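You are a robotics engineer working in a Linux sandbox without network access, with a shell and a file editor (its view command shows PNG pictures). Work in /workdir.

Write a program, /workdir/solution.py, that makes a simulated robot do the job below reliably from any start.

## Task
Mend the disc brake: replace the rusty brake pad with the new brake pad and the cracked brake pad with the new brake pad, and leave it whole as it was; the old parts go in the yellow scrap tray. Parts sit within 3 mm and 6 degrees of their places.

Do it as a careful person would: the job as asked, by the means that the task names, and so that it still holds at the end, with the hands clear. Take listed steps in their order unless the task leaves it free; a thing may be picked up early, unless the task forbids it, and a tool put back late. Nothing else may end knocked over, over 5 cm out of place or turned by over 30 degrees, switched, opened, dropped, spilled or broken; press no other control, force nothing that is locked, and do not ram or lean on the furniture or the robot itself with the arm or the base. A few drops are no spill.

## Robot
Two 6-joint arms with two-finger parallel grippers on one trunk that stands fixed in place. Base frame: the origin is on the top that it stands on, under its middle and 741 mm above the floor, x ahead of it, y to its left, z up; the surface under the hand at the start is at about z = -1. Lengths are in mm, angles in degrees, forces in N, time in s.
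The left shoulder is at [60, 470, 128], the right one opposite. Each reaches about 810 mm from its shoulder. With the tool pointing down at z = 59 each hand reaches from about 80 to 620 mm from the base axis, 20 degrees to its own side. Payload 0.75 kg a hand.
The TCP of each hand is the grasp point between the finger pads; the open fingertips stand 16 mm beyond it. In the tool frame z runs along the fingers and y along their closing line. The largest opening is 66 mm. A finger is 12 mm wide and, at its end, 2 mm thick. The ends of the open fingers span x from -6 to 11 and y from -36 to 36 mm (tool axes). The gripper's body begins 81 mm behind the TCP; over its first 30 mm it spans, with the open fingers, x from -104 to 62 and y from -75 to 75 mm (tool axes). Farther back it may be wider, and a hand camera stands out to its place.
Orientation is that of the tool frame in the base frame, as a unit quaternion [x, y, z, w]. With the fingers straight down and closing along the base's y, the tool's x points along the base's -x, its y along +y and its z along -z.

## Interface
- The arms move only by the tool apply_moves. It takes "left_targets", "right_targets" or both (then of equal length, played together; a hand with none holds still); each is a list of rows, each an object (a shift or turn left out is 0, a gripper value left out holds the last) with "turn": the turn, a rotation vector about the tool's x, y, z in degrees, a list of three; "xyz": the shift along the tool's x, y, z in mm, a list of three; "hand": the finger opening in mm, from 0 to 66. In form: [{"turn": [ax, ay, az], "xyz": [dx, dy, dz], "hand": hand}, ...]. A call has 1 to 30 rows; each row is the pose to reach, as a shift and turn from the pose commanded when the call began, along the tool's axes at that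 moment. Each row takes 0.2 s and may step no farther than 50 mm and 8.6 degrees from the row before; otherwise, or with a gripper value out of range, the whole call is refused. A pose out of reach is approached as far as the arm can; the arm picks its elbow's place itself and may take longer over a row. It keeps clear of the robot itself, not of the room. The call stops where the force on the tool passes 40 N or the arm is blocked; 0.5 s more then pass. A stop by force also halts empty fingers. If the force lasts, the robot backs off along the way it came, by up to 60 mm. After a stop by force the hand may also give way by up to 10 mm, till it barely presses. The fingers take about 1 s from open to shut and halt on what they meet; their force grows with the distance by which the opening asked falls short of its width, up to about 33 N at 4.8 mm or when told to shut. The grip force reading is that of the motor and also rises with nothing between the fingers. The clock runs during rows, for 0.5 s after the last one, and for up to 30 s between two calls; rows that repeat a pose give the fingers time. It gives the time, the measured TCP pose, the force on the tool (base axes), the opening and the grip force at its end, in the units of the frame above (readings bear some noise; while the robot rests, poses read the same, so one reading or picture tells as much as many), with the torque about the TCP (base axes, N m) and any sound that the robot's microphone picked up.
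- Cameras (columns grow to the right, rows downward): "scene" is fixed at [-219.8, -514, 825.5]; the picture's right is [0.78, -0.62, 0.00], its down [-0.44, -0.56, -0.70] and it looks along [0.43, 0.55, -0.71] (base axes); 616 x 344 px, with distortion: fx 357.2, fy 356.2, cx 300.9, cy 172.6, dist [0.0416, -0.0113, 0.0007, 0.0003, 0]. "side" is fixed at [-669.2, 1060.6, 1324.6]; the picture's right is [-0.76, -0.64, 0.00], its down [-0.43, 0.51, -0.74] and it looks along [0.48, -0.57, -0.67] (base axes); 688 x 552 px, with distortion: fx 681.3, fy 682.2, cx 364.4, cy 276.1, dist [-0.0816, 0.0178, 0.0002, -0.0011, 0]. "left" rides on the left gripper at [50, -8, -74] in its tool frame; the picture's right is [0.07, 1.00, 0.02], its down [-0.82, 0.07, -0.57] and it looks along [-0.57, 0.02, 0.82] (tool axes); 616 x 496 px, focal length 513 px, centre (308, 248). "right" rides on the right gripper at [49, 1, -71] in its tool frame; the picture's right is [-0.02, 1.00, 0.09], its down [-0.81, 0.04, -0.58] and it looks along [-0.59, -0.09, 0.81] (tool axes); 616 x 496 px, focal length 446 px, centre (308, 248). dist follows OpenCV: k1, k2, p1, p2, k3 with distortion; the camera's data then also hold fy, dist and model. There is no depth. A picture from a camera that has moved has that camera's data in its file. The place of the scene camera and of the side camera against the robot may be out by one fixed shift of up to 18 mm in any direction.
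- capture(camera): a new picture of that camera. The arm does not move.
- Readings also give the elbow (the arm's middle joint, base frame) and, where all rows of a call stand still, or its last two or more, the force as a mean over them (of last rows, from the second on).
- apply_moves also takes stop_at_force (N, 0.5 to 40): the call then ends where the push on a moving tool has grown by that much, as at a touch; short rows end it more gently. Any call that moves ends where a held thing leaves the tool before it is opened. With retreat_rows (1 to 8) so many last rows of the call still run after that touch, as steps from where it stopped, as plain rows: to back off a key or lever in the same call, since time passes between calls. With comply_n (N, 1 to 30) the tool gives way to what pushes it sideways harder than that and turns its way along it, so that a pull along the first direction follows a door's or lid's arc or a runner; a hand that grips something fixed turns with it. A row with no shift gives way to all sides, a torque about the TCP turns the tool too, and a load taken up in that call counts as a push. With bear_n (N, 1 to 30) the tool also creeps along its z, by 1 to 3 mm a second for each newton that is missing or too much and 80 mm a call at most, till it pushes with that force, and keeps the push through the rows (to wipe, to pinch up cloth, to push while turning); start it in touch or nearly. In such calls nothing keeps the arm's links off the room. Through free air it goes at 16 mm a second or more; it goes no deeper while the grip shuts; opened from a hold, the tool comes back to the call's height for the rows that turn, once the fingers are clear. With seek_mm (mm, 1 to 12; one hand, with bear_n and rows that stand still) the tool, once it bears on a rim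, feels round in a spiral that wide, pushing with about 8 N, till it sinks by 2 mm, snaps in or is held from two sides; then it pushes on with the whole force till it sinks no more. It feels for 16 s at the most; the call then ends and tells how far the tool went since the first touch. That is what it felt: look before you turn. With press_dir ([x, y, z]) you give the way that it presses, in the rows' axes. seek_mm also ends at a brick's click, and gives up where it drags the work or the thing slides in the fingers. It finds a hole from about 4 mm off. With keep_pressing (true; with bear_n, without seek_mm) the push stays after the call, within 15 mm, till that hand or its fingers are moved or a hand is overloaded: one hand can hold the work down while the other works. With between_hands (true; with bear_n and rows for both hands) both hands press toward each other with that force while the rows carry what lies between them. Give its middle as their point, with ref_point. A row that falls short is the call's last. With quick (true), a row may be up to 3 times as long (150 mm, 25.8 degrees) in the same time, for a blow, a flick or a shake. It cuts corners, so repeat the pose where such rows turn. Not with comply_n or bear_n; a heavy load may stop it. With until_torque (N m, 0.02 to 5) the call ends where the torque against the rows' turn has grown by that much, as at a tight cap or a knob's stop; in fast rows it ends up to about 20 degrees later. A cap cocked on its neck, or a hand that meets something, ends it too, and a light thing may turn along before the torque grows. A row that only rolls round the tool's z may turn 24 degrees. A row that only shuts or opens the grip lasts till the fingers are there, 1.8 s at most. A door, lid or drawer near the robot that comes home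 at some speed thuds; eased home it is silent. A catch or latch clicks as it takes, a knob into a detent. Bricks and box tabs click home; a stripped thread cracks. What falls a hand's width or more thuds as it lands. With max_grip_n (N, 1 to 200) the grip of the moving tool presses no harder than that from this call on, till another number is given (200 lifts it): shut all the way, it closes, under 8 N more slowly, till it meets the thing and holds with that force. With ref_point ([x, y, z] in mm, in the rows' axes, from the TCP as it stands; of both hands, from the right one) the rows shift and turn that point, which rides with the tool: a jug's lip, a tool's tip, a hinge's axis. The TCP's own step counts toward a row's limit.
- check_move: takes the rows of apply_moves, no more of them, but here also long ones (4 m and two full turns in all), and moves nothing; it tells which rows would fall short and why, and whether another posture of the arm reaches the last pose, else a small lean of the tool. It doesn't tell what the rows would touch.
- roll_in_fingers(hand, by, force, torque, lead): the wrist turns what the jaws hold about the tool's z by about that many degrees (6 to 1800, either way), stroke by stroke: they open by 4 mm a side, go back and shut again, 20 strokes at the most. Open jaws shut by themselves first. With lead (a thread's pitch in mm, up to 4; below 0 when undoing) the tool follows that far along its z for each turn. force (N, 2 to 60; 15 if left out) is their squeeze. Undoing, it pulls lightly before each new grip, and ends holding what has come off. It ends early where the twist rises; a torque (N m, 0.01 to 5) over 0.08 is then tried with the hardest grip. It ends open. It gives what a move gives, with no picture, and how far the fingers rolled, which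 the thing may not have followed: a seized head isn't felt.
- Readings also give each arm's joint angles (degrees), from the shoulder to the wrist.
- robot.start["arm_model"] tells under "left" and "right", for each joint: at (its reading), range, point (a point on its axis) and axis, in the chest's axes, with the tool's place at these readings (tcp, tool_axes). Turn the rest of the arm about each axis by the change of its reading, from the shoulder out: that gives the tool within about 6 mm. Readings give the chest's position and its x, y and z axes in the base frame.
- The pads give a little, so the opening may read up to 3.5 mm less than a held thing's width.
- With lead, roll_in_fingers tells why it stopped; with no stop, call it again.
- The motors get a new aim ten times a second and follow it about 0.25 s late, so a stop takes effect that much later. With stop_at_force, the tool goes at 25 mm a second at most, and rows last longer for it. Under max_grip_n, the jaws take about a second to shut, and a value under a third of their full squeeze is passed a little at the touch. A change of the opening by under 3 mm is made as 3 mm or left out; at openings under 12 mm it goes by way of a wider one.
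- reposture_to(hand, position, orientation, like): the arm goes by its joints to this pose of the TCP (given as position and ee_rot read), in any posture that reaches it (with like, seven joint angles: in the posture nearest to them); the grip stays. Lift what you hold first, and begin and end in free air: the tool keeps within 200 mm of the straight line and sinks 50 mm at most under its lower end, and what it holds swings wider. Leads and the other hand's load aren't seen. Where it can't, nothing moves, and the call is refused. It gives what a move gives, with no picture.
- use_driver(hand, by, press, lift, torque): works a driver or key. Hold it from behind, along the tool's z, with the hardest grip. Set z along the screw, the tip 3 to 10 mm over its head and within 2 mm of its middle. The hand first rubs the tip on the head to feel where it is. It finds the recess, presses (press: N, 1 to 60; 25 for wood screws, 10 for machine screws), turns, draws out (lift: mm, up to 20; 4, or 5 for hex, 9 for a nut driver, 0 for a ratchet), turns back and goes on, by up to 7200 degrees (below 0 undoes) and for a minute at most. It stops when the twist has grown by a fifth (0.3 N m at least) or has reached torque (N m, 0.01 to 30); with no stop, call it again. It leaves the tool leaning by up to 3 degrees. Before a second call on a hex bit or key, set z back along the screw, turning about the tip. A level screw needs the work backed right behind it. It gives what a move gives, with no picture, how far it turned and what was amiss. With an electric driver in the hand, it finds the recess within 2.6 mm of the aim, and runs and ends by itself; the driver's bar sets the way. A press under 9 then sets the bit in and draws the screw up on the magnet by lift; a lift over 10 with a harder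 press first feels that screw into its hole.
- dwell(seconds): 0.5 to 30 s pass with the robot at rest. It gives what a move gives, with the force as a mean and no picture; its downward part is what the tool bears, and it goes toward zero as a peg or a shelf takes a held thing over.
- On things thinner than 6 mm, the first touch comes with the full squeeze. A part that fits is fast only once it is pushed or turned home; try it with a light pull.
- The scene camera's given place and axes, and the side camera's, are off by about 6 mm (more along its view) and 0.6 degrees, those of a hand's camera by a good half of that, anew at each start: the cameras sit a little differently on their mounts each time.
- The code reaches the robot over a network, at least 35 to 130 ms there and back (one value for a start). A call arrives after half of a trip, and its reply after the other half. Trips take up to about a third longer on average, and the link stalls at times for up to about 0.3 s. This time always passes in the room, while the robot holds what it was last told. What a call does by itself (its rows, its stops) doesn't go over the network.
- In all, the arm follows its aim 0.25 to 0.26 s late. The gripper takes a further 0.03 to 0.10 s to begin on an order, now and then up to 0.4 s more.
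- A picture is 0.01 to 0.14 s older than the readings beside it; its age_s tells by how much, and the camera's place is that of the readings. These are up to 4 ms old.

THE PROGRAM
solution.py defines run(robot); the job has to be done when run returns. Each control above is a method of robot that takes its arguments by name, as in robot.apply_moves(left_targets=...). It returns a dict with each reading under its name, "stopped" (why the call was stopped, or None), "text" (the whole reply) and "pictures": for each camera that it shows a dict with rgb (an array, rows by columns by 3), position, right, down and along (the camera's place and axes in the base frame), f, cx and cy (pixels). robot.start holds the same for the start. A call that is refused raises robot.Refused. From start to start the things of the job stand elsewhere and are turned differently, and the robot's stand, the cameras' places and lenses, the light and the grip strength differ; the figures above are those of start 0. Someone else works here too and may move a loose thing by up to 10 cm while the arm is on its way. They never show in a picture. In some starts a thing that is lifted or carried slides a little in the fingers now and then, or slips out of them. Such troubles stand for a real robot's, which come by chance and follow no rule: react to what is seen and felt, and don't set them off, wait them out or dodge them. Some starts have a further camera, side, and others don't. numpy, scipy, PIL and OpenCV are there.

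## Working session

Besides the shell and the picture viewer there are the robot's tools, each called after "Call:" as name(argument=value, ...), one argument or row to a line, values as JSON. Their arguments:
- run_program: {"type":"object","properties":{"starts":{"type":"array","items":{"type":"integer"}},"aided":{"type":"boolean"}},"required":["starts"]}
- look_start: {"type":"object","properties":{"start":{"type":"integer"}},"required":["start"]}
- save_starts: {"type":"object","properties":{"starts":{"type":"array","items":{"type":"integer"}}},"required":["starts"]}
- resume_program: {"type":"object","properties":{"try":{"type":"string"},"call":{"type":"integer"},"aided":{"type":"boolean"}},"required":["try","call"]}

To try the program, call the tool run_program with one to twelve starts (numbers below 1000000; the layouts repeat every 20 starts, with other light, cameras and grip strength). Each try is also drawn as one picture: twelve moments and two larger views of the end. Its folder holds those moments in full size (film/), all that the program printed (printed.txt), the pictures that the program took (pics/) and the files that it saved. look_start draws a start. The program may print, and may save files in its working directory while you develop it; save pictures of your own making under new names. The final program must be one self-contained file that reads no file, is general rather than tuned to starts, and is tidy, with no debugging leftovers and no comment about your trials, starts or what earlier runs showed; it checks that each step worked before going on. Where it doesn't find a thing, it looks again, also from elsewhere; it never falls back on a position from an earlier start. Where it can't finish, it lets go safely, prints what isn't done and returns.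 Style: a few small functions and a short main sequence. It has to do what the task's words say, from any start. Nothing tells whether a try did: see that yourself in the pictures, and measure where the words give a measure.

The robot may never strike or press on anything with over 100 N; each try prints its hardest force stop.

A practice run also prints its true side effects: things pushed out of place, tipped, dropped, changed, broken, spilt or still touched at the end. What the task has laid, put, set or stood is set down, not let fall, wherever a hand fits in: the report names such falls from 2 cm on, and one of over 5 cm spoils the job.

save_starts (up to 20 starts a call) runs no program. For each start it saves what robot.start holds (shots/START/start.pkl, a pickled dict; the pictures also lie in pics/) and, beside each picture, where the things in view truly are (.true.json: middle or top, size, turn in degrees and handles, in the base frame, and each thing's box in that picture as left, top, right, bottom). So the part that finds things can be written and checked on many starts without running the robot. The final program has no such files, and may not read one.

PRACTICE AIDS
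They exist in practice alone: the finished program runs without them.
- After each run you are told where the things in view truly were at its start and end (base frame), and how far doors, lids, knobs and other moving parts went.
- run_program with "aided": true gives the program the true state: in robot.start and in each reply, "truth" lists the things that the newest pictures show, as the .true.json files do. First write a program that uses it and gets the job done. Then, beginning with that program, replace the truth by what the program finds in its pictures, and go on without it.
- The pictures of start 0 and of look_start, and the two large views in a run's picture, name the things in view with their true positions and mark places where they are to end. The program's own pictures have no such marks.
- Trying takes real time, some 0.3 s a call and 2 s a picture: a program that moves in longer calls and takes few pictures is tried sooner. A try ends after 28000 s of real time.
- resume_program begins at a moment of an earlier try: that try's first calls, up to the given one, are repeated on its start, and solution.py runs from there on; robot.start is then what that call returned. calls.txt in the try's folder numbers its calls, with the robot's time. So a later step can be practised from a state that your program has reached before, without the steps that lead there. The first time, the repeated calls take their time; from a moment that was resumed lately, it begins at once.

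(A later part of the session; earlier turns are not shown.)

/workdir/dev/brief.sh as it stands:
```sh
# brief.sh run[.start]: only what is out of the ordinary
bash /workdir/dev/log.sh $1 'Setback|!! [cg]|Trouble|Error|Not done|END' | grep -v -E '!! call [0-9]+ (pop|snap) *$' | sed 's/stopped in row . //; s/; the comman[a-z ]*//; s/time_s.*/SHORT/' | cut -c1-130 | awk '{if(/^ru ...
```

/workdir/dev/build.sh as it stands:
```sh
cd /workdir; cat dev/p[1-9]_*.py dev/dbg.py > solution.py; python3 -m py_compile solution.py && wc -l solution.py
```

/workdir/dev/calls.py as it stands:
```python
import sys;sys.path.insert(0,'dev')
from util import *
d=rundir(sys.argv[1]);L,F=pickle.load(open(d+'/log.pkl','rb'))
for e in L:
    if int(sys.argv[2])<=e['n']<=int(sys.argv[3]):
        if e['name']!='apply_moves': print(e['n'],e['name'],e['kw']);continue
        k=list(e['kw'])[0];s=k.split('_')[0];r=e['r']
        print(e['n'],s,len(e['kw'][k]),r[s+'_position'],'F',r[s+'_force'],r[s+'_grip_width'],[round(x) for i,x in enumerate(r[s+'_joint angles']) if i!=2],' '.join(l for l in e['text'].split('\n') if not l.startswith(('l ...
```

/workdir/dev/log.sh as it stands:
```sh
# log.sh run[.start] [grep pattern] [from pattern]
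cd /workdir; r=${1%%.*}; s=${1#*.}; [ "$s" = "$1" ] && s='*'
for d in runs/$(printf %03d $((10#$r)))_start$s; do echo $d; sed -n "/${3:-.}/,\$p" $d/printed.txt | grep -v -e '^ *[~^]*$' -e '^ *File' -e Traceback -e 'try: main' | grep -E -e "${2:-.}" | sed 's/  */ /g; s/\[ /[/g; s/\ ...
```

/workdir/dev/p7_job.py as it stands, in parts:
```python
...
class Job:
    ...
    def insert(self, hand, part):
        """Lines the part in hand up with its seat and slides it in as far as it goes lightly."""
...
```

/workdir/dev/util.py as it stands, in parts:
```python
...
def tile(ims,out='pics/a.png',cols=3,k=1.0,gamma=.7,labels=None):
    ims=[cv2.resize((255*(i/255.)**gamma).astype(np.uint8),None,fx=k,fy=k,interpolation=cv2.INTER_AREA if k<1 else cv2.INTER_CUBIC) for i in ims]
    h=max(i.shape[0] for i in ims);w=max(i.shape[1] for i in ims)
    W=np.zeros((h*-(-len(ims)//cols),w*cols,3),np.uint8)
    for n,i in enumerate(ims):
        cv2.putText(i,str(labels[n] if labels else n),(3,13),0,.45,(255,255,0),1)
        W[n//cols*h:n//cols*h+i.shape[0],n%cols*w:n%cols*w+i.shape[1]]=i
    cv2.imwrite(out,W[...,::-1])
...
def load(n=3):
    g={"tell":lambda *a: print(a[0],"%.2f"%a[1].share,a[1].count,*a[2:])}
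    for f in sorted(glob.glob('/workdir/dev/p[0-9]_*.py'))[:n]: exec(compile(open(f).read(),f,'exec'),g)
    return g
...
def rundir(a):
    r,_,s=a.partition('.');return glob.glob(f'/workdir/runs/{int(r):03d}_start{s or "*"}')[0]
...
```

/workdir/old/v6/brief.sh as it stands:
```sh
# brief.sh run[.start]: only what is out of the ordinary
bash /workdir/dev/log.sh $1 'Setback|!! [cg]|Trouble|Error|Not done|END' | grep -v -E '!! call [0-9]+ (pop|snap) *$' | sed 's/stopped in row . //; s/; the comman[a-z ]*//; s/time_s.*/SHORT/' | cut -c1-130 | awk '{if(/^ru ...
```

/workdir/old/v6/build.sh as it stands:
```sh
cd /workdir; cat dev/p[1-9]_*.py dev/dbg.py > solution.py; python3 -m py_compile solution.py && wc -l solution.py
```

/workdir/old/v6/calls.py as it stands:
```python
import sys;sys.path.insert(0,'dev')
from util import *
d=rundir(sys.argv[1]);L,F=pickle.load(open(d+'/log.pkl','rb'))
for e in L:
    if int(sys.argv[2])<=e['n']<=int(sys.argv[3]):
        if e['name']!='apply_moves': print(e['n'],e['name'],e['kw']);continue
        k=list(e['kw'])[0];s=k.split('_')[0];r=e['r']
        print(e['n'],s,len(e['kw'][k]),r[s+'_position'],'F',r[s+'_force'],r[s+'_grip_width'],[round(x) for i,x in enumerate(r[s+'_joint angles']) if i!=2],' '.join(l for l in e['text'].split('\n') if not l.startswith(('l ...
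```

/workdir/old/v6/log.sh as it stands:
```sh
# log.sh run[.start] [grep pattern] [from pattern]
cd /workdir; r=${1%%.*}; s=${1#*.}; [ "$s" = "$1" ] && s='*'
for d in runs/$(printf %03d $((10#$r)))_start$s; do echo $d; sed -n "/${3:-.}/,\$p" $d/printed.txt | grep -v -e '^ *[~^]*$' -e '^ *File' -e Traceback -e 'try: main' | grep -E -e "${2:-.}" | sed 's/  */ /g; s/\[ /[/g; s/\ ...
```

View /workdir/runs/043_start108/film.png

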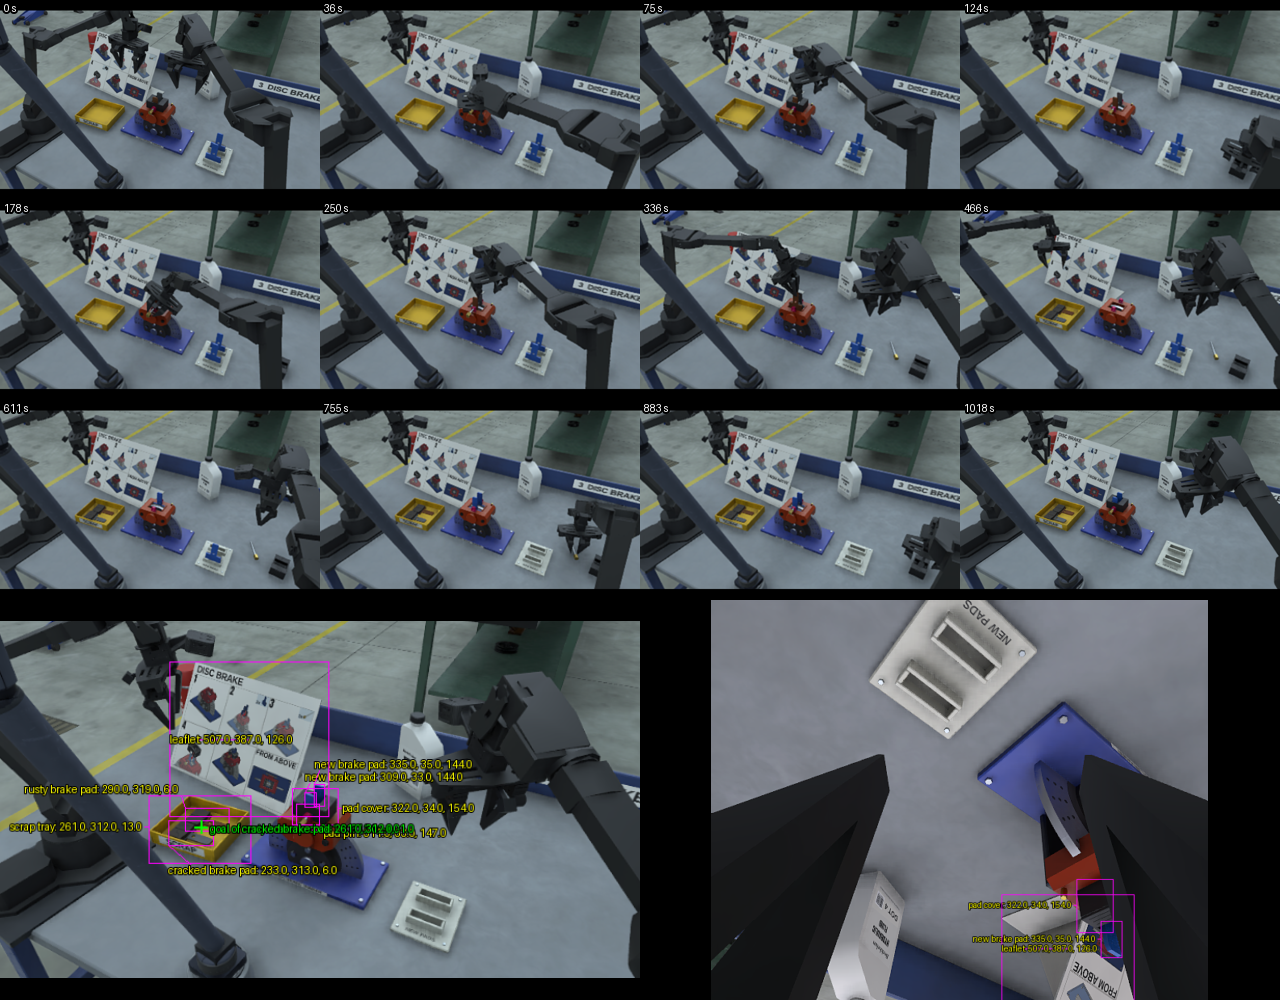

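Call:
run_program(
  starts=[110,111,112,113,114,115,116,117,118,119],
  aided=false,
)

```text
start 110: the program ran to its end; ended at 1112 s after 778 calls; force stops 0; side effects: none; picture: runs/044_start110/film.png
truly, at the start (base frame, mm): new brake pad middle [191.0, -258.0, 55.0], turned -82.0 degrees; new brake pad middle [249.0, -250.0, 55.0], turned -82.0 degrees; pad pin middle [192.0, 4.0, 147.0], turned -82.0 degrees; pad cover middle [203.0, 6.0, 154.0], turned -82.0 degrees; rusty brake pad middle [191.0, 4.0, 145.0], turned -82.0 degrees; cracked brake pad middle [216.0, 8.0, 145.0], turned 98.0 degrees; yellow scrap tray top [172.0, 268.0, 3.0], turned -91.0 degrees; leaflet middle [493.0, 394.0, 123.0], turned -77.0 degrees; brake cleaner can middle [501.0, 705.0, 102.0], turned -58.0 degrees; scrap tray middle [172.0, 268.0, 16.0], turned -91.0 degrees; hydraulic fluid bottle middle [623.0, -17.0, 102.0], turned -105.0 degrees
truly, at the end (base frame, mm): new brake pad middle [190.0, 4.0, 145.0], turned -82.0 degrees; new brake pad middle [216.0, 8.0, 145.0], turned 98.0 degrees; pad pin middle [193.0, 4.0, 147.0], turned -82.0 degrees; pad cover middle [203.0, 6.0, 154.0], turned -82.0 degrees; rusty brake pad middle [206.0, 276.0, 10.0], turned -178.0 degrees; cracked brake pad middle [146.0, 282.0, 10.0], turned 0.0 degrees; yellow scrap tray top [172.0, 269.0, 3.0], turned -91.0 degrees; scrap tray middle [172.0, 269.0, 16.0], turned -91.0 degrees; leaflet middle [493.0, 394.0, 123.0], turned -77.0 degrees
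Setback: the new front pad is not seen in the hand.
The brake is mended, and the old pads are in the scrap tray.

start 111: the program ran to its end; ended at 917 s after 658 calls; force stops 0; side effects: none; picture: runs/044_start111/film.png
truly, at the start (base frame, mm): new brake pad middle [246.0, -322.0, 54.0], turned -93.0 degrees; new brake pad middle [304.0, -326.0, 54.0], turned -93.0 degrees; pad pin middle [298.0, -65.0, 145.0], turned -93.0 degrees; pad cover middle [309.0, -66.0, 152.0], turned -93.0 degrees; rusty brake pad middle [297.0, -65.0, 142.0], turned -93.0 degrees; cracked brake pad middle [322.0, -66.0, 142.0], turned 87.0 degrees; yellow scrap tray top [308.0, 229.0, 3.0], turned -93.0 degrees; scrap tray middle [308.0, 229.0, 16.0], turned -93.0 degrees
truly, at the end (base frame, mm): new brake pad middle [296.0, -64.0, 142.0], turned -93.0 degrees; new brake pad middle [321.0, -66.0, 142.0], turned 86.0 degrees; pad pin middle [299.0, -65.0, 145.0], turned -93.0 degrees; pad cover middle [309.0, -66.0, 152.0], turned -94.0 degrees; rusty brake pad middle [341.0, 234.0, 10.0], turned -4.0 degrees; cracked brake pad middle [278.0, 240.0, 10.0], turned 175.0 degrees; yellow scrap tray top [308.0, 229.0, 3.0], turned -93.0 degrees; scrap tray middle [308.0, 229.0, 16.0], turned -93.0 degrees
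The brake is mended, and the old pads are in the scrap tray.

start 112: the program ran to its end; ended at 869 s after 606 calls; force stops 0; side effects: none; picture: runs/044_start112/film.png
truly, at the start (base frame, mm): new brake pad middle [148.0, -272.0, 49.0], turned -103.0 degrees; new brake pad middle [205.0, -285.0, 49.0], turned -103.0 degrees; pad pin middle [245.0, -27.0, 140.0], turned -103.0 degrees; pad cover middle [256.0, -30.0, 147.0], turned -103.0 degrees; rusty brake pad middle [244.0, -27.0, 138.0], turned -103.0 degrees; cracked brake pad middle [268.0, -33.0, 138.0], turned 77.0 degrees; yellow scrap tray top [314.0, 250.0, -3.0], turned -96.0 degrees; leaflet middle [529.0, 128.0, 119.0], turned -92.0 degrees; scrap tray middle [314.0, 250.0, 10.0], turned -96.0 degrees; hydraulic fluid bottle middle [635.0, -224.0, 109.0], turned -96.0 degrees
truly, at the end (base frame, mm): new brake pad middle [244.0, -27.0, 138.0], turned -104.0 degrees; new brake pad middle [268.0, -33.0, 138.0], turned 75.0 degrees; pad pin middle [245.0, -27.0, 140.0], turned -104.0 degrees; pad cover middle [256.0, -30.0, 147.0], turned -103.0 degrees; rusty brake pad middle [348.0, 256.0, 4.0], turned -6.0 degrees; cracked brake pad middle [283.0, 258.0, 4.0], turned 172.0 degrees; yellow scrap tray top [314.0, 250.0, -3.0], turned -96.0 degrees; scrap tray middle [314.0, 250.0, 10.0], turned -96.0 degrees; leaflet middle [529.0, 128.0, 119.0], turned -92.0 degrees
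The brake is mended, and the old pads are in the scrap tray.

start 113: the program ran to its end; ended at 961 s after 647 calls; force stops 0; side effects: none; picture: runs/044_start113/film.png
truly, at the start (base frame, mm): new brake pad middle [315.0, -220.0, 46.0], turned -79.0 degrees; new brake pad middle [372.0, -209.0, 46.0], turned -79.0 degrees; pad pin middle [301.0, 42.0, 138.0], turned -79.0 degrees; pad cover middle [312.0, 44.0, 145.0], turned -79.0 degrees; rusty brake pad middle [299.0, 42.0, 135.0], turned -79.0 degrees; cracked brake pad middle [324.0, 47.0, 135.0], turned 101.0 degrees; yellow scrap tray top [259.0, 305.0, -6.0], turned -86.0 degrees; scrap tray middle [259.0, 305.0, 7.0], turned -86.0 degrees; leaflet middle [580.0, 307.0, 117.0], turned -62.0 degrees
truly, at the end (base frame, mm): new brake pad middle [324.0, 47.0, 135.0], turned 101.0 degrees; new brake pad middle [299.0, 42.0, 135.0], turned -79.0 degrees; pad pin middle [300.0, 42.0, 138.0], turned -78.0 degrees; pad cover middle [312.0, 44.0, 145.0], turned -79.0 degrees; rusty brake pad middle [291.0, 315.0, 1.0], turned 1.0 degrees; cracked brake pad middle [228.0, 306.0, 1.0], turned -175.0 degrees; yellow scrap tray top [259.0, 305.0, -6.0], turned -86.0 degrees; scrap tray middle [259.0, 305.0, 7.0], turned -86.0 degrees; leaflet middle [580.0, 307.0, 117.0], turned -62.0 degrees
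The brake is mended, and the old pads are in the scrap tray.

start 114: the program ran to its end; ended at 925 s after 657 calls; force stops 0; side effects: none; picture: runs/044_start114/film.png
truly, at the start (base frame, mm): new brake pad middle [168.0, -267.0, 44.0], turned -87.0 degrees; new brake pad middle [203.0, -270.0, 44.0], turned -85.0 degrees; pad pin middle [191.0, -6.0, 132.0], turned -87.0 degrees; pad cover middle [201.0, -5.0, 138.0], turned -87.0 degrees; rusty brake pad middle [189.0, -6.0, 129.0], turned -87.0 degrees; cracked brake pad middle [213.0, -4.0, 129.0], turned 93.0 degrees; yellow scrap tray top [189.0, 274.0, -6.0], turned -82.0 degrees; leaflet middle [394.0, 287.0, 124.0], turned -84.0 degrees; scrap tray middle [189.0, 274.0, 7.0], turned -82.0 degrees; hydraulic fluid bottle middle [653.0, -120.0, 92.0], turned -67.0 degrees
truly, at the end (base frame, mm): new brake pad middle [214.0, -4.0, 129.0], turned 93.0 degrees; new brake pad middle [188.0, -6.0, 129.0], turned -87.0 degrees; pad pin middle [191.0, -6.0, 132.0], turned -86.0 degrees; pad cover middle [201.0, -5.0, 138.0], turned -87.0 degrees; rusty brake pad middle [220.0, 291.0, 1.0], turned -170.0 degrees; cracked brake pad middle [160.0, 280.0, 1.0], turned 9.0 degrees; yellow scrap tray top [189.0, 275.0, -6.0], turned -82.0 degrees; leaflet middle [394.0, 287.0, 124.0], turned -84.0 degrees; scrap tray middle [189.0, 275.0, 7.0], turned -82.0 degrees
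The brake is mended, and the old pads are in the scrap tray.

start 115: the program ran to its end; ended at 917 s after 647 calls; force stops 0; side effects: none; picture: runs/044_start115/film.png
truly, at the start (base frame, mm): new brake pad middle [274.0, -280.0, 47.0], turned -76.0 degrees; new brake pad middle [352.0, -272.0, 47.0], turned -80.0 degrees; pad pin middle [288.0, -19.0, 137.0], turned -80.0 degrees; pad cover middle [299.0, -17.0, 144.0], turned -80.0 degrees; rusty brake pad middle [287.0, -19.0, 134.0], turned -80.0 degrees; cracked brake pad middle [311.0, -15.0, 134.0], turned 100.0 degrees; yellow scrap tray top [255.0, 251.0, -3.0], turned -68.0 degrees; brake cleaner can middle [619.0, 673.0, 94.0], turned -60.0 degrees; leaflet middle [519.0, 205.0, 123.0], turned -87.0 degrees; scrap tray middle [255.0, 251.0, 11.0], turned -68.0 degrees
truly, at the end (base frame, mm): new brake pad middle [287.0, -19.0, 134.0], turned -81.0 degrees; new brake pad middle [311.0, -15.0, 134.0], turned 99.0 degrees; pad pin middle [287.0, -19.0, 137.0], turned -80.0 degrees; pad cover middle [299.0, -17.0, 144.0], turned -81.0 degrees; rusty brake pad middle [280.0, 276.0, 3.0], turned 21.0 degrees; cracked brake pad middle [223.0, 253.0, 3.0], turned -161.0 degrees; yellow scrap tray top [255.0, 252.0, -3.0], turned -68.0 degrees; scrap tray middle [255.0, 252.0, 11.0], turned -68.0 degrees; leaflet middle [519.0, 205.0, 123.0], turned -87.0 degrees
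The brake is mended, and the old pads are in the scrap tray.

start 116: the program ran to its end; ended at 888 s after 658 calls; force stops 0; side effects: none; picture: runs/044_start116/film.png
truly, at the start (base frame, mm): new brake pad middle [173.0, -246.0, 53.0], turned -101.0 degrees; new brake pad middle [209.0, -256.0, 53.0], turned -101.0 degrees; pad pin middle [261.0, 1.0, 142.0], turned -101.0 degrees; pad cover middle [272.0, -1.0, 149.0], turned -101.0 degrees; rusty brake pad middle [260.0, 1.0, 139.0], turned -101.0 degrees; cracked brake pad middle [284.0, -3.0, 139.0], turned 79.0 degrees; yellow scrap tray top [319.0, 286.0, 2.0], turned -104.0 degrees; scrap tray middle [319.0, 286.0, 16.0], turned -104.0 degrees; leaflet middle [543.0, 201.0, 129.0], turned -108.0 degrees; hydraulic fluid bottle middle [618.0, -181.0, 105.0], turned -111.0 degrees
truly, at the end (base frame, mm): new brake pad middle [285.0, -3.0, 139.0], turned 78.0 degrees; new brake pad middle [261.0, 2.0, 139.0], turned -101.0 degrees; pad pin middle [261.0, 1.0, 142.0], turned -101.0 degrees; pad cover middle [272.0, -1.0, 149.0], turned -102.0 degrees; rusty brake pad middle [354.0, 281.0, 9.0], turned -15.0 degrees; cracked brake pad middle [294.0, 293.0, 9.0], turned 166.0 degrees; yellow scrap tray top [319.0, 286.0, 2.0], turned -104.0 degrees; scrap tray middle [319.0, 286.0, 16.0], turned -104.0 degrees; leaflet middle [543.0, 201.0, 129.0], turned -108.0 degrees
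The brake is mended, and the old pads are in the scrap tray.

start 117: the program ran to its end; ended at 859 s after 620 calls; force stops 0; side effects: none; picture: runs/044_start117/film.png
truly, at the start (base frame, mm): new brake pad middle [302.0, -268.0, 51.0], turned -87.0 degrees; new brake pad middle [360.0, -264.0, 51.0], turned -87.0 degrees; pad pin middle [324.0, -6.0, 143.0], turned -87.0 degrees; pad cover middle [335.0, -5.0, 150.0], turned -87.0 degrees; rusty brake pad middle [322.0, -6.0, 141.0], turned -87.0 degrees; cracked brake pad middle [348.0, -5.0, 141.0], turned 93.0 degrees; yellow scrap tray top [326.0, 263.0, -1.0], turned -77.0 degrees; scrap tray middle [326.0, 263.0, 13.0], turned -77.0 degrees
truly, at the end (base frame, mm): new brake pad middle [348.0, -4.0, 141.0], turned 93.0 degrees; new brake pad middle [322.0, -7.0, 141.0], turned -87.0 degrees; pad pin middle [325.0, -6.0, 143.0], turned -87.0 degrees; pad cover middle [335.0, -5.0, 150.0], turned -87.0 degrees; rusty brake pad middle [353.0, 275.0, 6.0], turned 11.0 degrees; cracked brake pad middle [293.0, 258.0, 6.0], turned -169.0 degrees; yellow scrap tray top [326.0, 263.0, -1.0], turned -77.0 degrees; scrap tray middle [326.0, 263.0, 13.0], turned -77.0 degrees
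The brake is mended, and the old pads are in the scrap tray.

start 118: the program ran to its end; ended at 913 s after 639 calls; force stops 0; side effects: none; picture: runs/044_start118/film.png
truly, at the start (base frame, mm): new brake pad middle [195.0, -373.0, 49.0], turned -94.0 degrees; new brake pad middle [231.0, -392.0, 49.0], turned -96.0 degrees; pad pin middle [251.0, -117.0, 143.0], turned -94.0 degrees; pad cover middle [263.0, -117.0, 150.0], turned -94.0 degrees; rusty brake pad middle [250.0, -117.0, 140.0], turned -94.0 degrees; cracked brake pad middle [276.0, -118.0, 140.0], turned 86.0 degrees; yellow scrap tray top [283.0, 164.0, -4.0], turned -104.0 degrees; hydraulic fluid bottle middle [628.0, -256.0, 95.0], turned -124.0 degrees; brake cleaner can middle [679.0, 452.0, 100.0], turned -85.0 degrees; scrap tray middle [283.0, 164.0, 10.0], turned -104.0 degrees
truly, at the end (base frame, mm): new brake pad middle [249.0, -117.0, 140.0], turned -94.0 degrees; new brake pad middle [275.0, -118.0, 140.0], turned 86.0 degrees; pad pin middle [252.0, -117.0, 143.0], turned -94.0 degrees; pad cover middle [263.0, -117.0, 150.0], turned -94.0 degrees; rusty brake pad middle [320.0, 165.0, 3.0], turned -18.0 degrees; cracked brake pad middle [257.0, 176.0, 3.0], turned 157.0 degrees; yellow scrap tray top [283.0, 164.0, -4.0], turned -104.0 degrees; scrap tray middle [283.0, 164.0, 10.0], turned -104.0 degrees; leaflet middle [568.0, 176.0, 131.0], turned -77.0 degrees
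Setback: the left arm was stopped.
Setback: the left arm was stopped.
The brake is mended, and the old pads are in the scrap tray.

start 119: the program ran to its end; ended at 892 s after 629 calls; force stops 0; side effects: none; picture: runs/044_start119/film.png
truly, at the start (base frame, mm): new brake pad middle [277.0, -258.0, 46.0], turned -90.0 degrees; new brake pad middle [333.0, -258.0, 46.0], turned -90.0 degrees; pad pin middle [314.0, 2.0, 134.0], turned -90.0 degrees; pad cover middle [325.0, 2.0, 141.0], turned -90.0 degrees; rusty brake pad middle [312.0, 2.0, 132.0], turned -90.0 degrees; cracked brake pad middle [337.0, 2.0, 132.0], turned 90.0 degrees; yellow scrap tray top [295.0, 290.0, -4.0], turned -95.0 degrees; scrap tray middle [295.0, 290.0, 10.0], turned -95.0 degrees; leaflet middle [588.0, 281.0, 132.0], turned -98.0 degrees
truly, at the end (base frame, mm): new brake pad middle [337.0, 3.0, 132.0], turned 90.0 degrees; new brake pad middle [312.0, 3.0, 132.0], turned -90.0 degrees; pad pin middle [313.0, 2.0, 134.0], turned -90.0 degrees; pad cover middle [325.0, 2.0, 141.0], turned -90.0 degrees; rusty brake pad middle [328.0, 306.0, 3.0], turned -8.0 degrees; cracked brake pad middle [266.0, 300.0, 3.0], turned 174.0 degrees; yellow scrap tray top [295.0, 287.0, -4.0], turned -96.0 degrees; scrap tray middle [295.0, 287.0, 10.0], turned -96.0 degrees; leaflet middle [588.0, 281.0, 132.0], turned -98.0 degrees
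The brake is mended, and the old pads are in the scrap tray.
```

```bash
cd /workdir && cp solution.py old/final_v10.py; head -5 runs/044_start118/calls.txt | cut -c1-250; for s in 043_start105 043_start107 043_start108 044_start110 044_start118; do echo $s; grep -i -E 'stop|block|thud|short|left the' runs/$s/calls.txt | cut -c1-200 | head -8; done; ls runs/044_start118 runs/044_start118/pics | head -20 | tr '\n' ' '
```

```text
1 7.9 s apply_moves
2 8.0 s capture
3 8.1 s capture
4 11.1 s apply_moves
5 11.6 s capture
043_start105
043_start107
043_start108
044_start110
044_start118
runs/044_start118: calls.txt film film.png pics printed.txt solution.py  runs/044_start118/pics: 000_left.json 000_left.png 000_right.json 000_right.png 000_scene.json 000_scene.png 000_side.json 000_side.png 003_scene.json 003_scene.png 004_side.json 
```

```bash
cd /workdir && bash dev/build.sh
```

```text
1360 solution.py
```

Call:
run_program(
  starts=[107,108,110,118],
  aided=true,
)

```text
start 107: the program ran to its end; ended at 937 s after 634 calls; force stops 0; side effects: none; picture: runs/045_start107/film.png
truly, at the start (base frame, mm): new brake pad middle [160.0, -284.0, 54.0], turned -92.0 degrees; new brake pad middle [218.0, -286.0, 54.0], turned -92.0 degrees; pad pin middle [209.0, -26.0, 145.0], turned -92.0 degrees; pad cover middle [220.0, -26.0, 152.0], turned -92.0 degrees; rusty brake pad middle [207.0, -26.0, 142.0], turned -92.0 degrees; cracked brake pad middle [232.0, -27.0, 142.0], turned 88.0 degrees; yellow scrap tray top [205.0, 268.0, 3.0], turned -84.0 degrees; scrap tray middle [205.0, 268.0, 16.0], turned -84.0 degrees; leaflet middle [589.0, 263.0, 127.0], turned -87.0 degrees; brake cleaner can middle [674.0, 579.0, 99.0],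 turned -115.0 degrees
truly, at the end (base frame, mm): new brake pad middle [231.0, -27.0, 142.0], turned 87.0 degrees; new brake pad middle [207.0, -26.0, 142.0], turned -93.0 degrees; pad pin middle [209.0, -26.0, 145.0], turned -92.0 degrees; pad cover middle [220.0, -26.0, 152.0], turned -92.0 degrees; rusty brake pad middle [236.0, 288.0, 10.0], turned -172.0 degrees; cracked brake pad middle [175.0, 276.0, 10.0], turned 11.0 degrees; yellow scrap tray top [205.0, 268.0, 3.0], turned -84.0 degrees; scrap tray middle [205.0, 268.0, 16.0], turned -84.0 degrees; leaflet middle [589.0, 263.0, 127.0], turned -87.0 degrees

start 108: the program ran to its end; ended at 920 s after 665 calls; force stops 0; side effects: none; picture: runs/045_start108/film.png
truly, at the start (base frame, mm): new brake pad middle [304.0, -230.0, 52.0], turned -83.0 degrees; new brake pad middle [364.0, -223.0, 52.0], turned -83.0 degrees; pad pin middle [311.0, 33.0, 147.0], turned -83.0 degrees; pad cover middle [322.0, 34.0, 154.0], turned -83.0 degrees; rusty brake pad middle [309.0, 33.0, 144.0], turned -83.0 degrees; cracked brake pad middle [335.0, 36.0, 144.0], turned 97.0 degrees; yellow scrap tray top [261.0, 312.0, -1.0], turned -79.0 degrees; scrap tray middle [261.0, 312.0, 13.0], turned -79.0 degrees; leaflet middle [507.0, 387.0, 126.0], turned -91.0 degrees
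truly, at the end (base frame, mm): new brake pad middle [309.0, 33.0, 144.0], turned -83.0 degrees; new brake pad middle [336.0, 36.0, 144.0], turned 96.0 degrees; pad pin middle [312.0, 33.0, 147.0], turned -83.0 degrees; pad cover middle [322.0, 34.0, 154.0], turned -83.0 degrees; rusty brake pad middle [293.0, 323.0, 6.0], turned 10.0 degrees; cracked brake pad middle [230.0, 312.0, 6.0], turned 12.0 degrees; yellow scrap tray top [261.0, 312.0, -1.0], turned -79.0 degrees; scrap tray middle [261.0, 312.0, 13.0], turned -79.0 degrees; leaflet middle [507.0, 387.0, 126.0], turned -91.0 degrees

start 110: the program ran to its end; ended at 910 s after 652 calls; force stops 0; side effects: none; picture: runs/045_start110/film.png
truly, at the start (base frame, mm): new brake pad middle [191.0, -258.0, 55.0], turned -82.0 degrees; new brake pad middle [249.0, -250.0, 55.0], turned -82.0 degrees; pad pin middle [192.0, 4.0, 147.0], turned -82.0 degrees; pad cover middle [203.0, 6.0, 154.0], turned -82.0 degrees; rusty brake pad middle [191.0, 4.0, 145.0], turned -82.0 degrees; cracked brake pad middle [216.0, 8.0, 145.0], turned 98.0 degrees; yellow scrap tray top [172.0, 268.0, 3.0], turned -91.0 degrees; leaflet middle [493.0, 394.0, 123.0], turned -77.0 degrees; brake cleaner can middle [501.0, 705.0, 102.0], turned -58.0 degrees; scrap tray middle [172.0, 268.0, 16.0], turned -91.0 degrees; hydraulic fluid bottle middle [623.0, -17.0, 102.0], turned -105.0 degrees
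truly, at the end (base frame, mm): new brake pad middle [190.0, 3.0, 145.0], turned -82.0 degrees; new brake pad middle [216.0, 8.0, 145.0], turned 97.0 degrees; pad pin middle [193.0, 4.0, 147.0], turned -82.0 degrees; pad cover middle [203.0, 6.0, 154.0], turned -82.0 degrees; rusty brake pad middle [205.0, 276.0, 10.0], turned -178.0 degrees; cracked brake pad middle [145.0, 280.0, 10.0], turned 1.0 degrees; yellow scrap tray top [172.0, 269.0, 3.0], turned -91.0 degrees; scrap tray middle [172.0, 269.0, 16.0], turned -91.0 degrees; leaflet middle [493.0, 394.0, 123.0], turned -77.0 degrees

start 118: the program ran to its end; ended at 926 s after 654 calls; force stops 0; side effects: none; picture: runs/045_start118/film.png
truly, at the start (base frame, mm): new brake pad middle [195.0, -373.0, 49.0], turned -94.0 degrees; new brake pad middle [231.0, -392.0, 49.0], turned -96.0 degrees; pad pin middle [251.0, -117.0, 143.0], turned -94.0 degrees; pad cover middle [263.0, -117.0, 150.0], turned -94.0 degrees; rusty brake pad middle [250.0, -117.0, 140.0], turned -94.0 degrees; cracked brake pad middle [276.0, -118.0, 140.0], turned 86.0 degrees; yellow scrap tray top [283.0, 164.0, -4.0], turned -104.0 degrees; hydraulic fluid bottle middle [628.0, -256.0, 95.0], turned -124.0 degrees; brake cleaner can middle [679.0, 452.0, 100.0], turned -85.0 degrees; scrap tray middle [283.0, 164.0, 10.0], turned -104.0 degrees
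truly, at the end (base frame, mm): new brake pad middle [249.0, -116.0, 140.0], turned -94.0 degrees; new brake pad middle [276.0, -118.0, 140.0], turned 86.0 degrees; pad pin middle [252.0, -117.0, 143.0], turned -93.0 degrees; pad cover middle [263.0, -117.0, 150.0], turned -94.0 degrees; rusty brake pad middle [319.0, 166.0, 3.0], turned -18.0 degrees; cracked brake pad middle [256.0, 178.0, 3.0], turned 161.0 degrees; yellow scrap tray top [283.0, 164.0, -4.0], turned -104.0 degrees; scrap tray middle [283.0, 164.0, 10.0], turned -104.0 degrees; leaflet middle [568.0, 176.0, 131.0], turned -77.0 degrees
```

```bash
cd /workdir && bash dev/brief.sh 045 | cut -c1-500; grep -h -B4 -A2 'was stopped' runs/045_start118/printed.txt | sed 's/  */ /g' | cut -c1-200 | head -30; grep -h 'grasp pad pin' runs/045_start108/printed.txt | cut -c1-110; for s in 044_start118 045_start118; do awk '$4=="capture"{printf "%s ", $1}' runs/$s/calls.txt; echo; done
```

```text
045_start107:  !! go left [1 -0.1 -4.4] 0.5180024879743903| END calls 634 time 936.9 cpu 96| 
045_start108: END calls 665 time 920.0 cpu 66| 
045_start110: B END calls 652 time 909.9 cpu 94| 
045_start118:  !! call 374 SHORT| Setback: the left arm was stopped.|  !! call 375 SHORT| Setback: the left arm was stopped.| END calls 654 time 925.8 cpu 72| 
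 !! beyond range [ 67.3 26.7 51. -12.2 126. 157.6]
373 anchor [0.8 1.5 0.5 0.4 0.2 0.2] share 0.79 680 
 !! call 374 time_s: 518.5 | left_position: [268.6, 15.0, 211.7] | left_ee_rot: [0.636, 0.731, -0.188, 0.16] | left_force: [0.6, 1.1, -3.2] | left_wrist_torque: [-0.07, -0.04, -0.06] | left_grip_width
 !! slack 374 [83. 39.7]
Setback: the left arm was stopped.
 at call 374
 !! call 375 time_s: 519.3 | left_position: [268.7, 15.0, 211.7] | left_ee_rot: [0.636, 0.731, -0.188, 0.16] | left_force: [0.0, 0.5, -1.9] | left_wrist_torque: [-0.02, -0.01, -0.08] | left_grip_width
 !! slack 375 [310.1 43.3]
Setback: the left arm was stopped.
 at call 375
 shove 387 0.0 7.0 [-1.2 1.4 0. ] [ 0.2 0.1 -0.1] [ 0. -0.5 3.4] 3.9
grasp pad pin 0 1 5 off [-0.1  0.4 -0.5  0.8  0.3  0.1] opening 16.8 17.5
grasp pad pin 0 0 5 off [ 0.4  0.9 -0.3 -0.2 -0.1 -0. ] opening 7.8 7.4
grasp pad pin 0 0 5 off [-1.3  1.6  3.8 -0.3 -0.4  0.1] opening 4.6 5.8
2 3 5 7 9 11 14 16 19 21 23 26 28 31 34 74 77 156 157 159 162 193 195 197 214 216 218 221 262 264 266 281 283 285 288 290 293 311 313 316 318 341 343 349 351 354 356 361 379 405 407 409 427 429 433 435 457 459 465 467 470 472 474 498 500 505 507 535 537 566 568 571 573 577 595 597 600 602 628 630 636 638 
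2 3 5 7 9 11 14 16 19 21 23 26 28 31 34 77 80 155 156 158 161 199 201 203 218 220 222 225 262 264 266 280 282 284 287 289 292 310 312 316 318 339 341 347 349 352 354 358 373 399 401 408 425 427 434 436 460 462 468 470 473 475 478 503 505 512 514 537 539 570 572 575 577 579 598 600 604 606 629 631 651 653 
```

```bash
cd /workdir && python3 dev/calls.py 045.118 371 386 | cut -c1-330; python3 - <<'E'
import pickle,numpy as np
np.set_printoptions(precision=0,suppress=True,linewidth=200)
L,F=pickle.load(open('runs/045_start118/log.pkl','rb'))
for e in L:
    if e['n'] in (374,375):
        print(e['n'], [l for l in e['text'].split('\n') if not l.startswith(('right','chest','time')) and not l.startswith(('left_f','left_w','left_g','left_e'))]); print(np.array([r['xyz']+r['turn'] for r in e['kw']['left_targets']])[::2])
E
grep -B8 -A8 'call 374' runs/045_start118/printed.txt | sed 's/  */ /g' | cut -c1-120
```

```text
371 right 2 [247.3, -115.8, 254.4] F [0.6, 1.6, 1.8] 3.9 [68, 23, 56, -13, 121, 158] 
372 left 13 [300.2, 20.6, 208.6] F [3.7, -5.8, 0.1] 65.9 [48, 14, 87, 43, 61, -69] 
373 capture {'camera': 'left'}
374 left 19 [268.6, 15.0, 211.7] F [0.6, 1.1, -3.2] 65.9 [60, 11, 83, 16, 62, -27] 
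375 left 12 [268.7, 15.0, 211.7] F [0.0, 0.5, -1.9] 65.9 [60, 11, 83, 16, 62, -27] 
376 left 5 [268.1, 14.1, 220.2] F [2.0, -2.0, -0.6] 65.9 [60, 10, 83, 17, 61, -27] 
377 left 5 [267.2, 33.9, 280.2] F [0.4, -0.4, -2.5] 65.9 [58, 6, 79, 17, 68, -26] 
378 left 2 [266.2, 36.6, 276.1] F [1.2, -0.7, 1.4] 65.9 [58, 6, 79, 16, 68, -26] 
379 left 2 [266.8, 35.6, 275.6] F [-1.9, 4.4, -1.7] 65.9 [58, 6, 79, 16, 68, -26] 
380 left 1 [267.3, 34.8, 271.6] F [-3.0, 4.9, -3.1] 65.9 [58, 6, 79, 16, 69, -26] 
381 left 9 [213.4, 298.6, 335.5] F [1.8, -2.5, 3.1] 65.9 [49, -27, 95, -1, 102, 4] 
382 right 20 [361.5, -493.4, 237.0] F [4.3, 0.4, 0.0] 3.9 [-7, -21, 111, 4, 74, 6] 
383 right 4 [360.4, -492.5, 156.2] F [3.4, -1.4, 0.2] 3.9 [-5, -24, 131, 2, 49, -7] 
384 right 2 [361.5, -489.1, 102.6] F [0.7, -0.2, 1.6] 3.9 [-5, -19, 138, 3, 36, -8] 
385 right 1 [363.0, -490.4, 100.1] F [-3.4, -0.3, -2.0] 3.9 [-5, -18, 138, 2, 36, -8] 
386 right 1 [364.1, -490.9, 100.4] F [-1.0, 0.8, -1.7] 3.9 [-5, -18, 138, 2, 35, -8] 
374 ['left_position: [268.6, 15.0, 211.7]', 'left_joint angles: [59.8, 11.3, 0.0, 83.2, 16.1, 61.5, -27.0]', 'left hand out of reach, approached as far as the arm can: row 7 (row 7: the arm would meet the other arm; short by 12.0 mm and 5.0 degrees)', "left joints allow a turn about the tool's z of: [0.0, -200.0]"]
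[[  -7.   -1.   -1.   -2.    3.   -3.]
 [ -10.  -12.    3.   -5.    9.   -9.]
 [ -13.  -23.    6.   -9.   13.  -14.]
 [  -9.  -36.   13.  -14.   17.  -19.]
 [ -12.  -47.   17.  -20.   17.  -23.]
 [ -16.  -59.   21.  -26.   16.  -27.]
 [ -19.  -70.   25.  -31.   14.  -30.]
 [ -23.  -81.   29.  -36.    9.  -32.]
 [ -27.  -92.   34.  -39.    3.  -34.]
 [ -31. -104.   38.  -40.   -3.  -36.]]
375 ['left_position: [268.7, 15.0, 211.7]', 'left_joint angles: [59.8, 11.3, 0.0, 83.2, 16.1, 61.5, -27.0]', 'left hand out of reach, approached as far as the arm can: row 1 (row 1: the arm would meet the other arm; short by 40.0 mm and 3.0 degrees)', "left joints allow a turn about the tool's z of: [0.0, -200.0]"]
[[ -20.   -4.  -33.   -1.    1.   -2.]
 [ -49.   -8.  -91.   -3.    4.   -7.]
 [  -5.   -9. -133.   -6.    7.  -13.]
 [  53.  -14. -163.   -8.   11.  -19.]
 [ 111.  -19. -193.  -11.   14.  -25.]
 [ 168.  -24. -224.  -15.   17.  -32.]]
 shove 361 0.0 13.0 [-0.8 0.4 0. ] [ 0. -0.1 -0.2] [0.3 0.3 1.7] 25.7
 shove 362 1.4 20.6 [-0.7 -0.1 0. ] [ 0.1 0.1 -0. ] [0.2 0.8 1.2] 25.7
 shove 365 0.0 2.8 [ 0.4 -0.6 0. ] [-0.1 0. -0.5] [ 1.2 -0.5 2.7] 25.7
 shove 366 2.0 7.1 [-0.1 -1. 0. ] [-0.1 0.1 -0.2] [ 1.5 -0.2 1.4] 25.7
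grasp new front pad 0 1 0 off [-0.7 -0.1 0.5 0.1 -0.1 0.2] opening 3.9 4.6
 !! beyond range [ 67.3 32. 32.9 -14.4 138.6 154.3]
 !! beyond range [ 67.3 26.7 51. -12.2 126. 157.6]
373 anchor [0.8 1.5 0.5 0.4 0.2 0.2] share 0.79 680 
 !! call 374 time_s: 518.5 | left_position: [268.6, 15.0, 211.7] | left_ee_rot: [0.636, 0.731, -0.188, 0.16] | left_forc
 !! slack 374 [83. 39.7]
Setback: the left arm was stopped.
 at call 374
 !! call 375 time_s: 519.3 | left_position: [268.7, 15.0, 211.7] | left_ee_rot: [0.636, 0.731, -0.188, 0.16] | left_forc
 !! slack 375 [310.1 43.3]
Setback: the left arm was stopped.
 at call 375
 shove 387 0.0 7.0 [-1.2 1.4 0. ] [ 0.2 0.1 -0.1] [ 0. -0.5 3.4] 3.9
 shove 388 0.0 7.6 [3.4 1.3 0. ] [ 0.3 -1.2 -0.1] [-5.1 1. 13.8] 3.9
 shove 389 2.0 7.7 [3.4 1.2 0. ] [ 0.3 -1.4 -0.1] [ 1.5 -0.7 12. ] 3.9
 shove 390 2.0 7.6 [3.4 1.3 0. ] [ 0.2 -1.4 0.2] [2.6 1. 9.2] 3.9
```

```bash
cd /workdir && ls runs/044_start110/pics/*.png | xargs -n1 basename | sed 's/.png//' | awk -F_ '$1>350 && $1<600' | tr '\n' ' '; echo; ls runs/043_start107/pics/*.png | xargs -n1 basename | sed 's/.png//' | awk -F_ '$1>350 && $1<500' | tr '\n' ' '; echo;  ls runs/043_start108/pics/*.png | xargs -n1 basename | sed 's/.png//' | awk -F_ '$1>50 && $1<300' | tr '\n' ' '
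cat > dev/pics.py <<'E'
import sys;sys.path.insert(0,'dev')
from util import *
d=rundir(sys.argv[1]);k=float(sys.argv[3]);a,b=map(int,sys.argv[4:6])
fs=sorted((int(f.split('/')[-1].split('_')[0]),f) for f in glob.glob(d+'/pics/*.png'))
fs=[(n,f) for n,f in fs if a<=n<=b]
tile([cv2.resize(cv2.imread(f)[...,::-1],None,fx=k,fy=k,interpolation=cv2.INTER_AREA).copy() for n,f in fs],cols=int(sys.argv[2]),labels=[str(n) for n,f in fs])
E
```

```text
367_left 370_left 376_left 380_left 406_left 409_left 416_left 420_left 423_right 425_right 428_right 430_right 452_left 455_left 461_left 464_left 470_left 474_left 479_left 482_left 486_left 489_left 496_left 499_left 503_left 506_left 510_left 514_left 539_left 542_left 550_left 553_left 556_right 558_right 563_right 589_left 591_left 594_left 596_left 
352_right 358_right 378_left 381_left 385_left 389_left 411_left 414_left 421_left 424_left 428_right 431_right 433_right 435_right 437_right 440_right 460_right 462_right 464_right 483_left 486_left 491_left 495_left 
100_right 104_right 162_left 164_left 167_right 170_right 197_left 199_left 201_right 205_right 256_scene 257_side 259_left 262_left 297_left 299_left 
```

```bash
cd /workdir && python3 dev/pics.py 044.110 6 0.42 450 515
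```

```text
(no output)
```

View /workdir/pics/a.png

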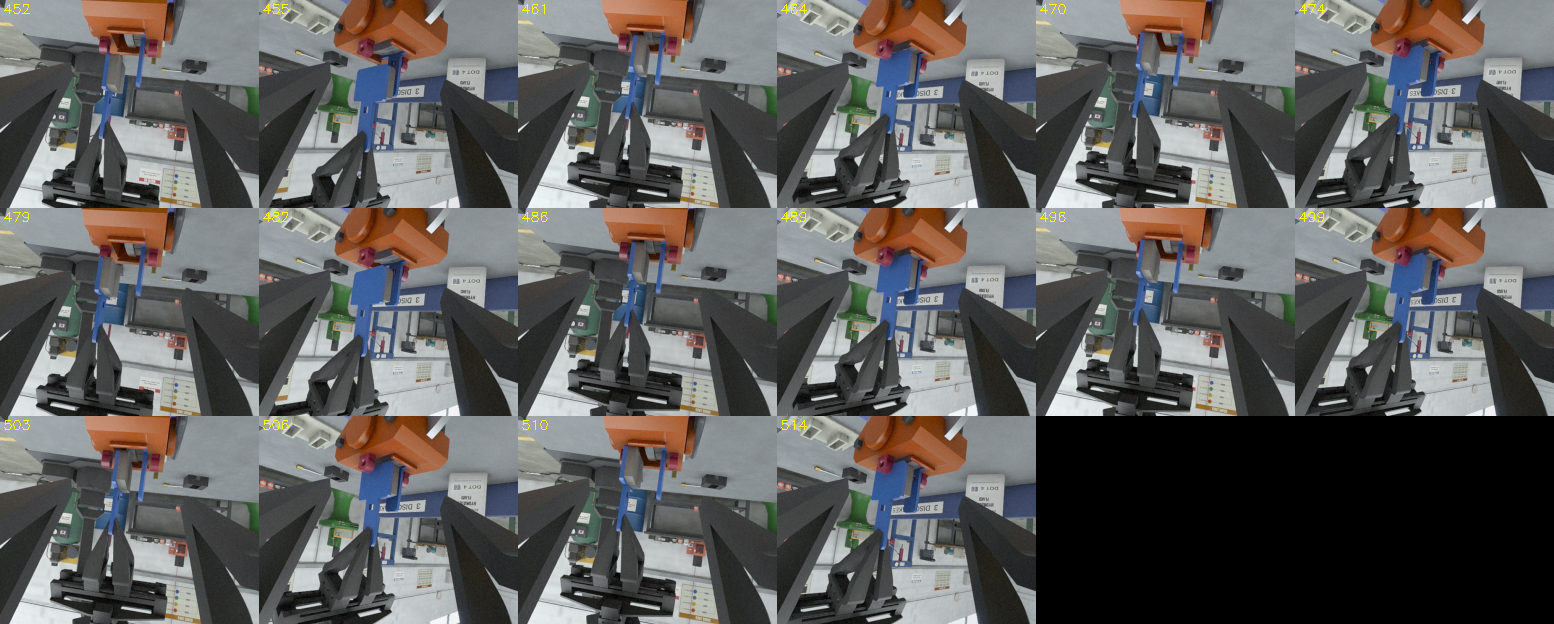

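```bash
cd /workdir && cat dev/util.py | head -40; cat runs/044_start110/pics/452_left.json | tr -d ' \n' | cut -c1-400; echo; grep -E '^brake|sight|grasp new' runs/045_start110/printed.txt | sed 's/  */ /g' | cut -c1-130 | head -18
```

```text
import numpy as np,cv2,pickle
np.set_printoptions(precision=2,suppress=True,linewidth=170)
def tile(ims,out='pics/a.png',cols=3,k=1.0,gamma=.7,labels=None):
    ims=[cv2.resize((255*(i/255.)**gamma).astype(np.uint8),None,fx=k,fy=k,interpolation=cv2.INTER_AREA if k<1 else cv2.INTER_CUBIC) for i in ims]
    h=max(i.shape[0] for i in ims);w=max(i.shape[1] for i in ims)
    W=np.zeros((h*-(-len(ims)//cols),w*cols,3),np.uint8)
    for n,i in enumerate(ims):
        cv2.putText(i,str(labels[n] if labels else n),(3,13),0,.45,(255,255,0),1)
        W[n//cols*h:n//cols*h+i.shape[0],n%cols*w:n%cols*w+i.shape[1]]=i
    cv2.imwrite(out,W[...,::-1])
import glob,os
def load(n=3):
    g={"tell":lambda *a: print(a[0],"%.2f"%a[1].share,a[1].count,*a[2:])}
    for f in sorted(glob.glob('/workdir/dev/p[0-9]_*.py'))[:n]: exec(compile(open(f).read(),f,'exec'),g)
    return g
def draw(view,items,k=1,crop=None,gamma=1):
    im=(255*(view.rgb/255.)**gamma).astype(np.uint8)
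    im=cv2.resize(im,None,fx=k,fy=k,interpolation=cv2.INTER_CUBIC)
    for n,(parts,X,scr) in enumerate(items):
        P,*_=view.outline(parts,X,scr)
        for u,v in (view.project(P@X[:3,:3].T+X[:3,3])+.5)*k-.5:
            cv2.circle(im,(int(round(u)),int(round(v))),0 if k<1.9 else 1,[(0,255,0),(0,255,255),(255,255,0),(255,0,255)][n%4],-1)
    if crop: im=im[int(crop[1]*k):int(crop[3]*k),int(crop[0]*k):int(crop[2]*k)]
    return im
def mk(p,R):
    T=np.eye(4);T[:3,:3]=R;T[:3,3]=p;return T
def picfile(f):
    import json
    d=json.load(open(f[:-4]+'.json'));d['rgb']=cv2.imread(f)[...,::-1];return d
def bundle(g,items,keys,widths=(5,4,3,2,1.5,1,1,.8),prior=2.0):
    """items: (fit, builder). adjusts g['D'][keys] and the fits."""
    D=g['D'];ap=g['apply'];cache={}
    for width in widths:
        H=np.eye(len(keys))/prior**2;b=np.zeros(len(keys));back=[];cache={}
        for f,build in items:
            if build not in cache:
                base=build();ds=[]
                for k in keys:
                    D[k]+=.01;ds.append([(ap(T,s.corners)-ap(T0,s0.corners))/.01 for (s,T),(s0,T0) in zip(build(),base)]);D[k]-=.01
                cache[build]=base,ds
{"position":[208.2,224.9,238.0],"right":[0.9877,0.0453,-0.1496],"down":[0.1535,-0.099,0.9832],"along":[0.0297,-0.994,-0.1048],"f":451.1,"cx":308.0,"cy":248.0,"age_s":0.039}

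brake [207.1 5.5 137.6 0. 0. 8.3] s 1.0055 table 0.8187564215755287
grasp new rear pad 0 1 5 off [ 0.4 -0.2 0.6 0. 0. 0.2] opening 3.8 4.5
329 sight [-2. 0.1 -1.5 -0.3 0.2 -0.4] share 0.73 1084 
 sight [-1.3 1.7 66.3 -0.2 0.2 0.5] 0.73 0.73
337 sight [ 0.8 -0. 1.1 0.1 0.2 -0.1] share 0.71 1103 
 sight [ 0.8 -0.4 44.8 -0.3 -0.5 0.2] 0.71 0.79
367 sight [-0. -0.5 -0.3 0.2 0.9 -0.1] share 0.81 453 
 sight [ 0.6 0.6 0.8 -0.3 -0.4 -0.1] 0.81 0.82
grasp new front pad 0 0 5 off [ 0.9 1.2 -0.5 -0. 0. -0. ] opening 3.8 4.5
410 sight [-1.6 0.1 -0.7 -0.3 0.3 -0.4] share 0.74 1043 
 sight [ 0.6 1.4 65. -0.7 0.1 0.2] 0.74 0.84
419 sight [ 1.1 -2. -0.9 0.2 -0.1 0.3] share 0.71 1034 
 sight [ 1.4 -0.8 45.4 0.2 -0. -0.4] 0.71 0.86
445 sight [ 0.2 0.9 0.7 -0.6 0.3 -0.7] share 0.82 401 
 sight [-0.3 0.3 1. 0.1 -0. 0.8] 0.82 0.85
483 sight [-3.4 -2. 3.7 0.4 -1.7 0.4] share 0.77 696 
 sight [-95.3 -1.6 -5.4 -1.1 -1.8 -0.7] 0.77 0.84
488 sight [ 0.8 0.9 -0.6 -0. 0.2 -0.3] share 0.77 717 
```

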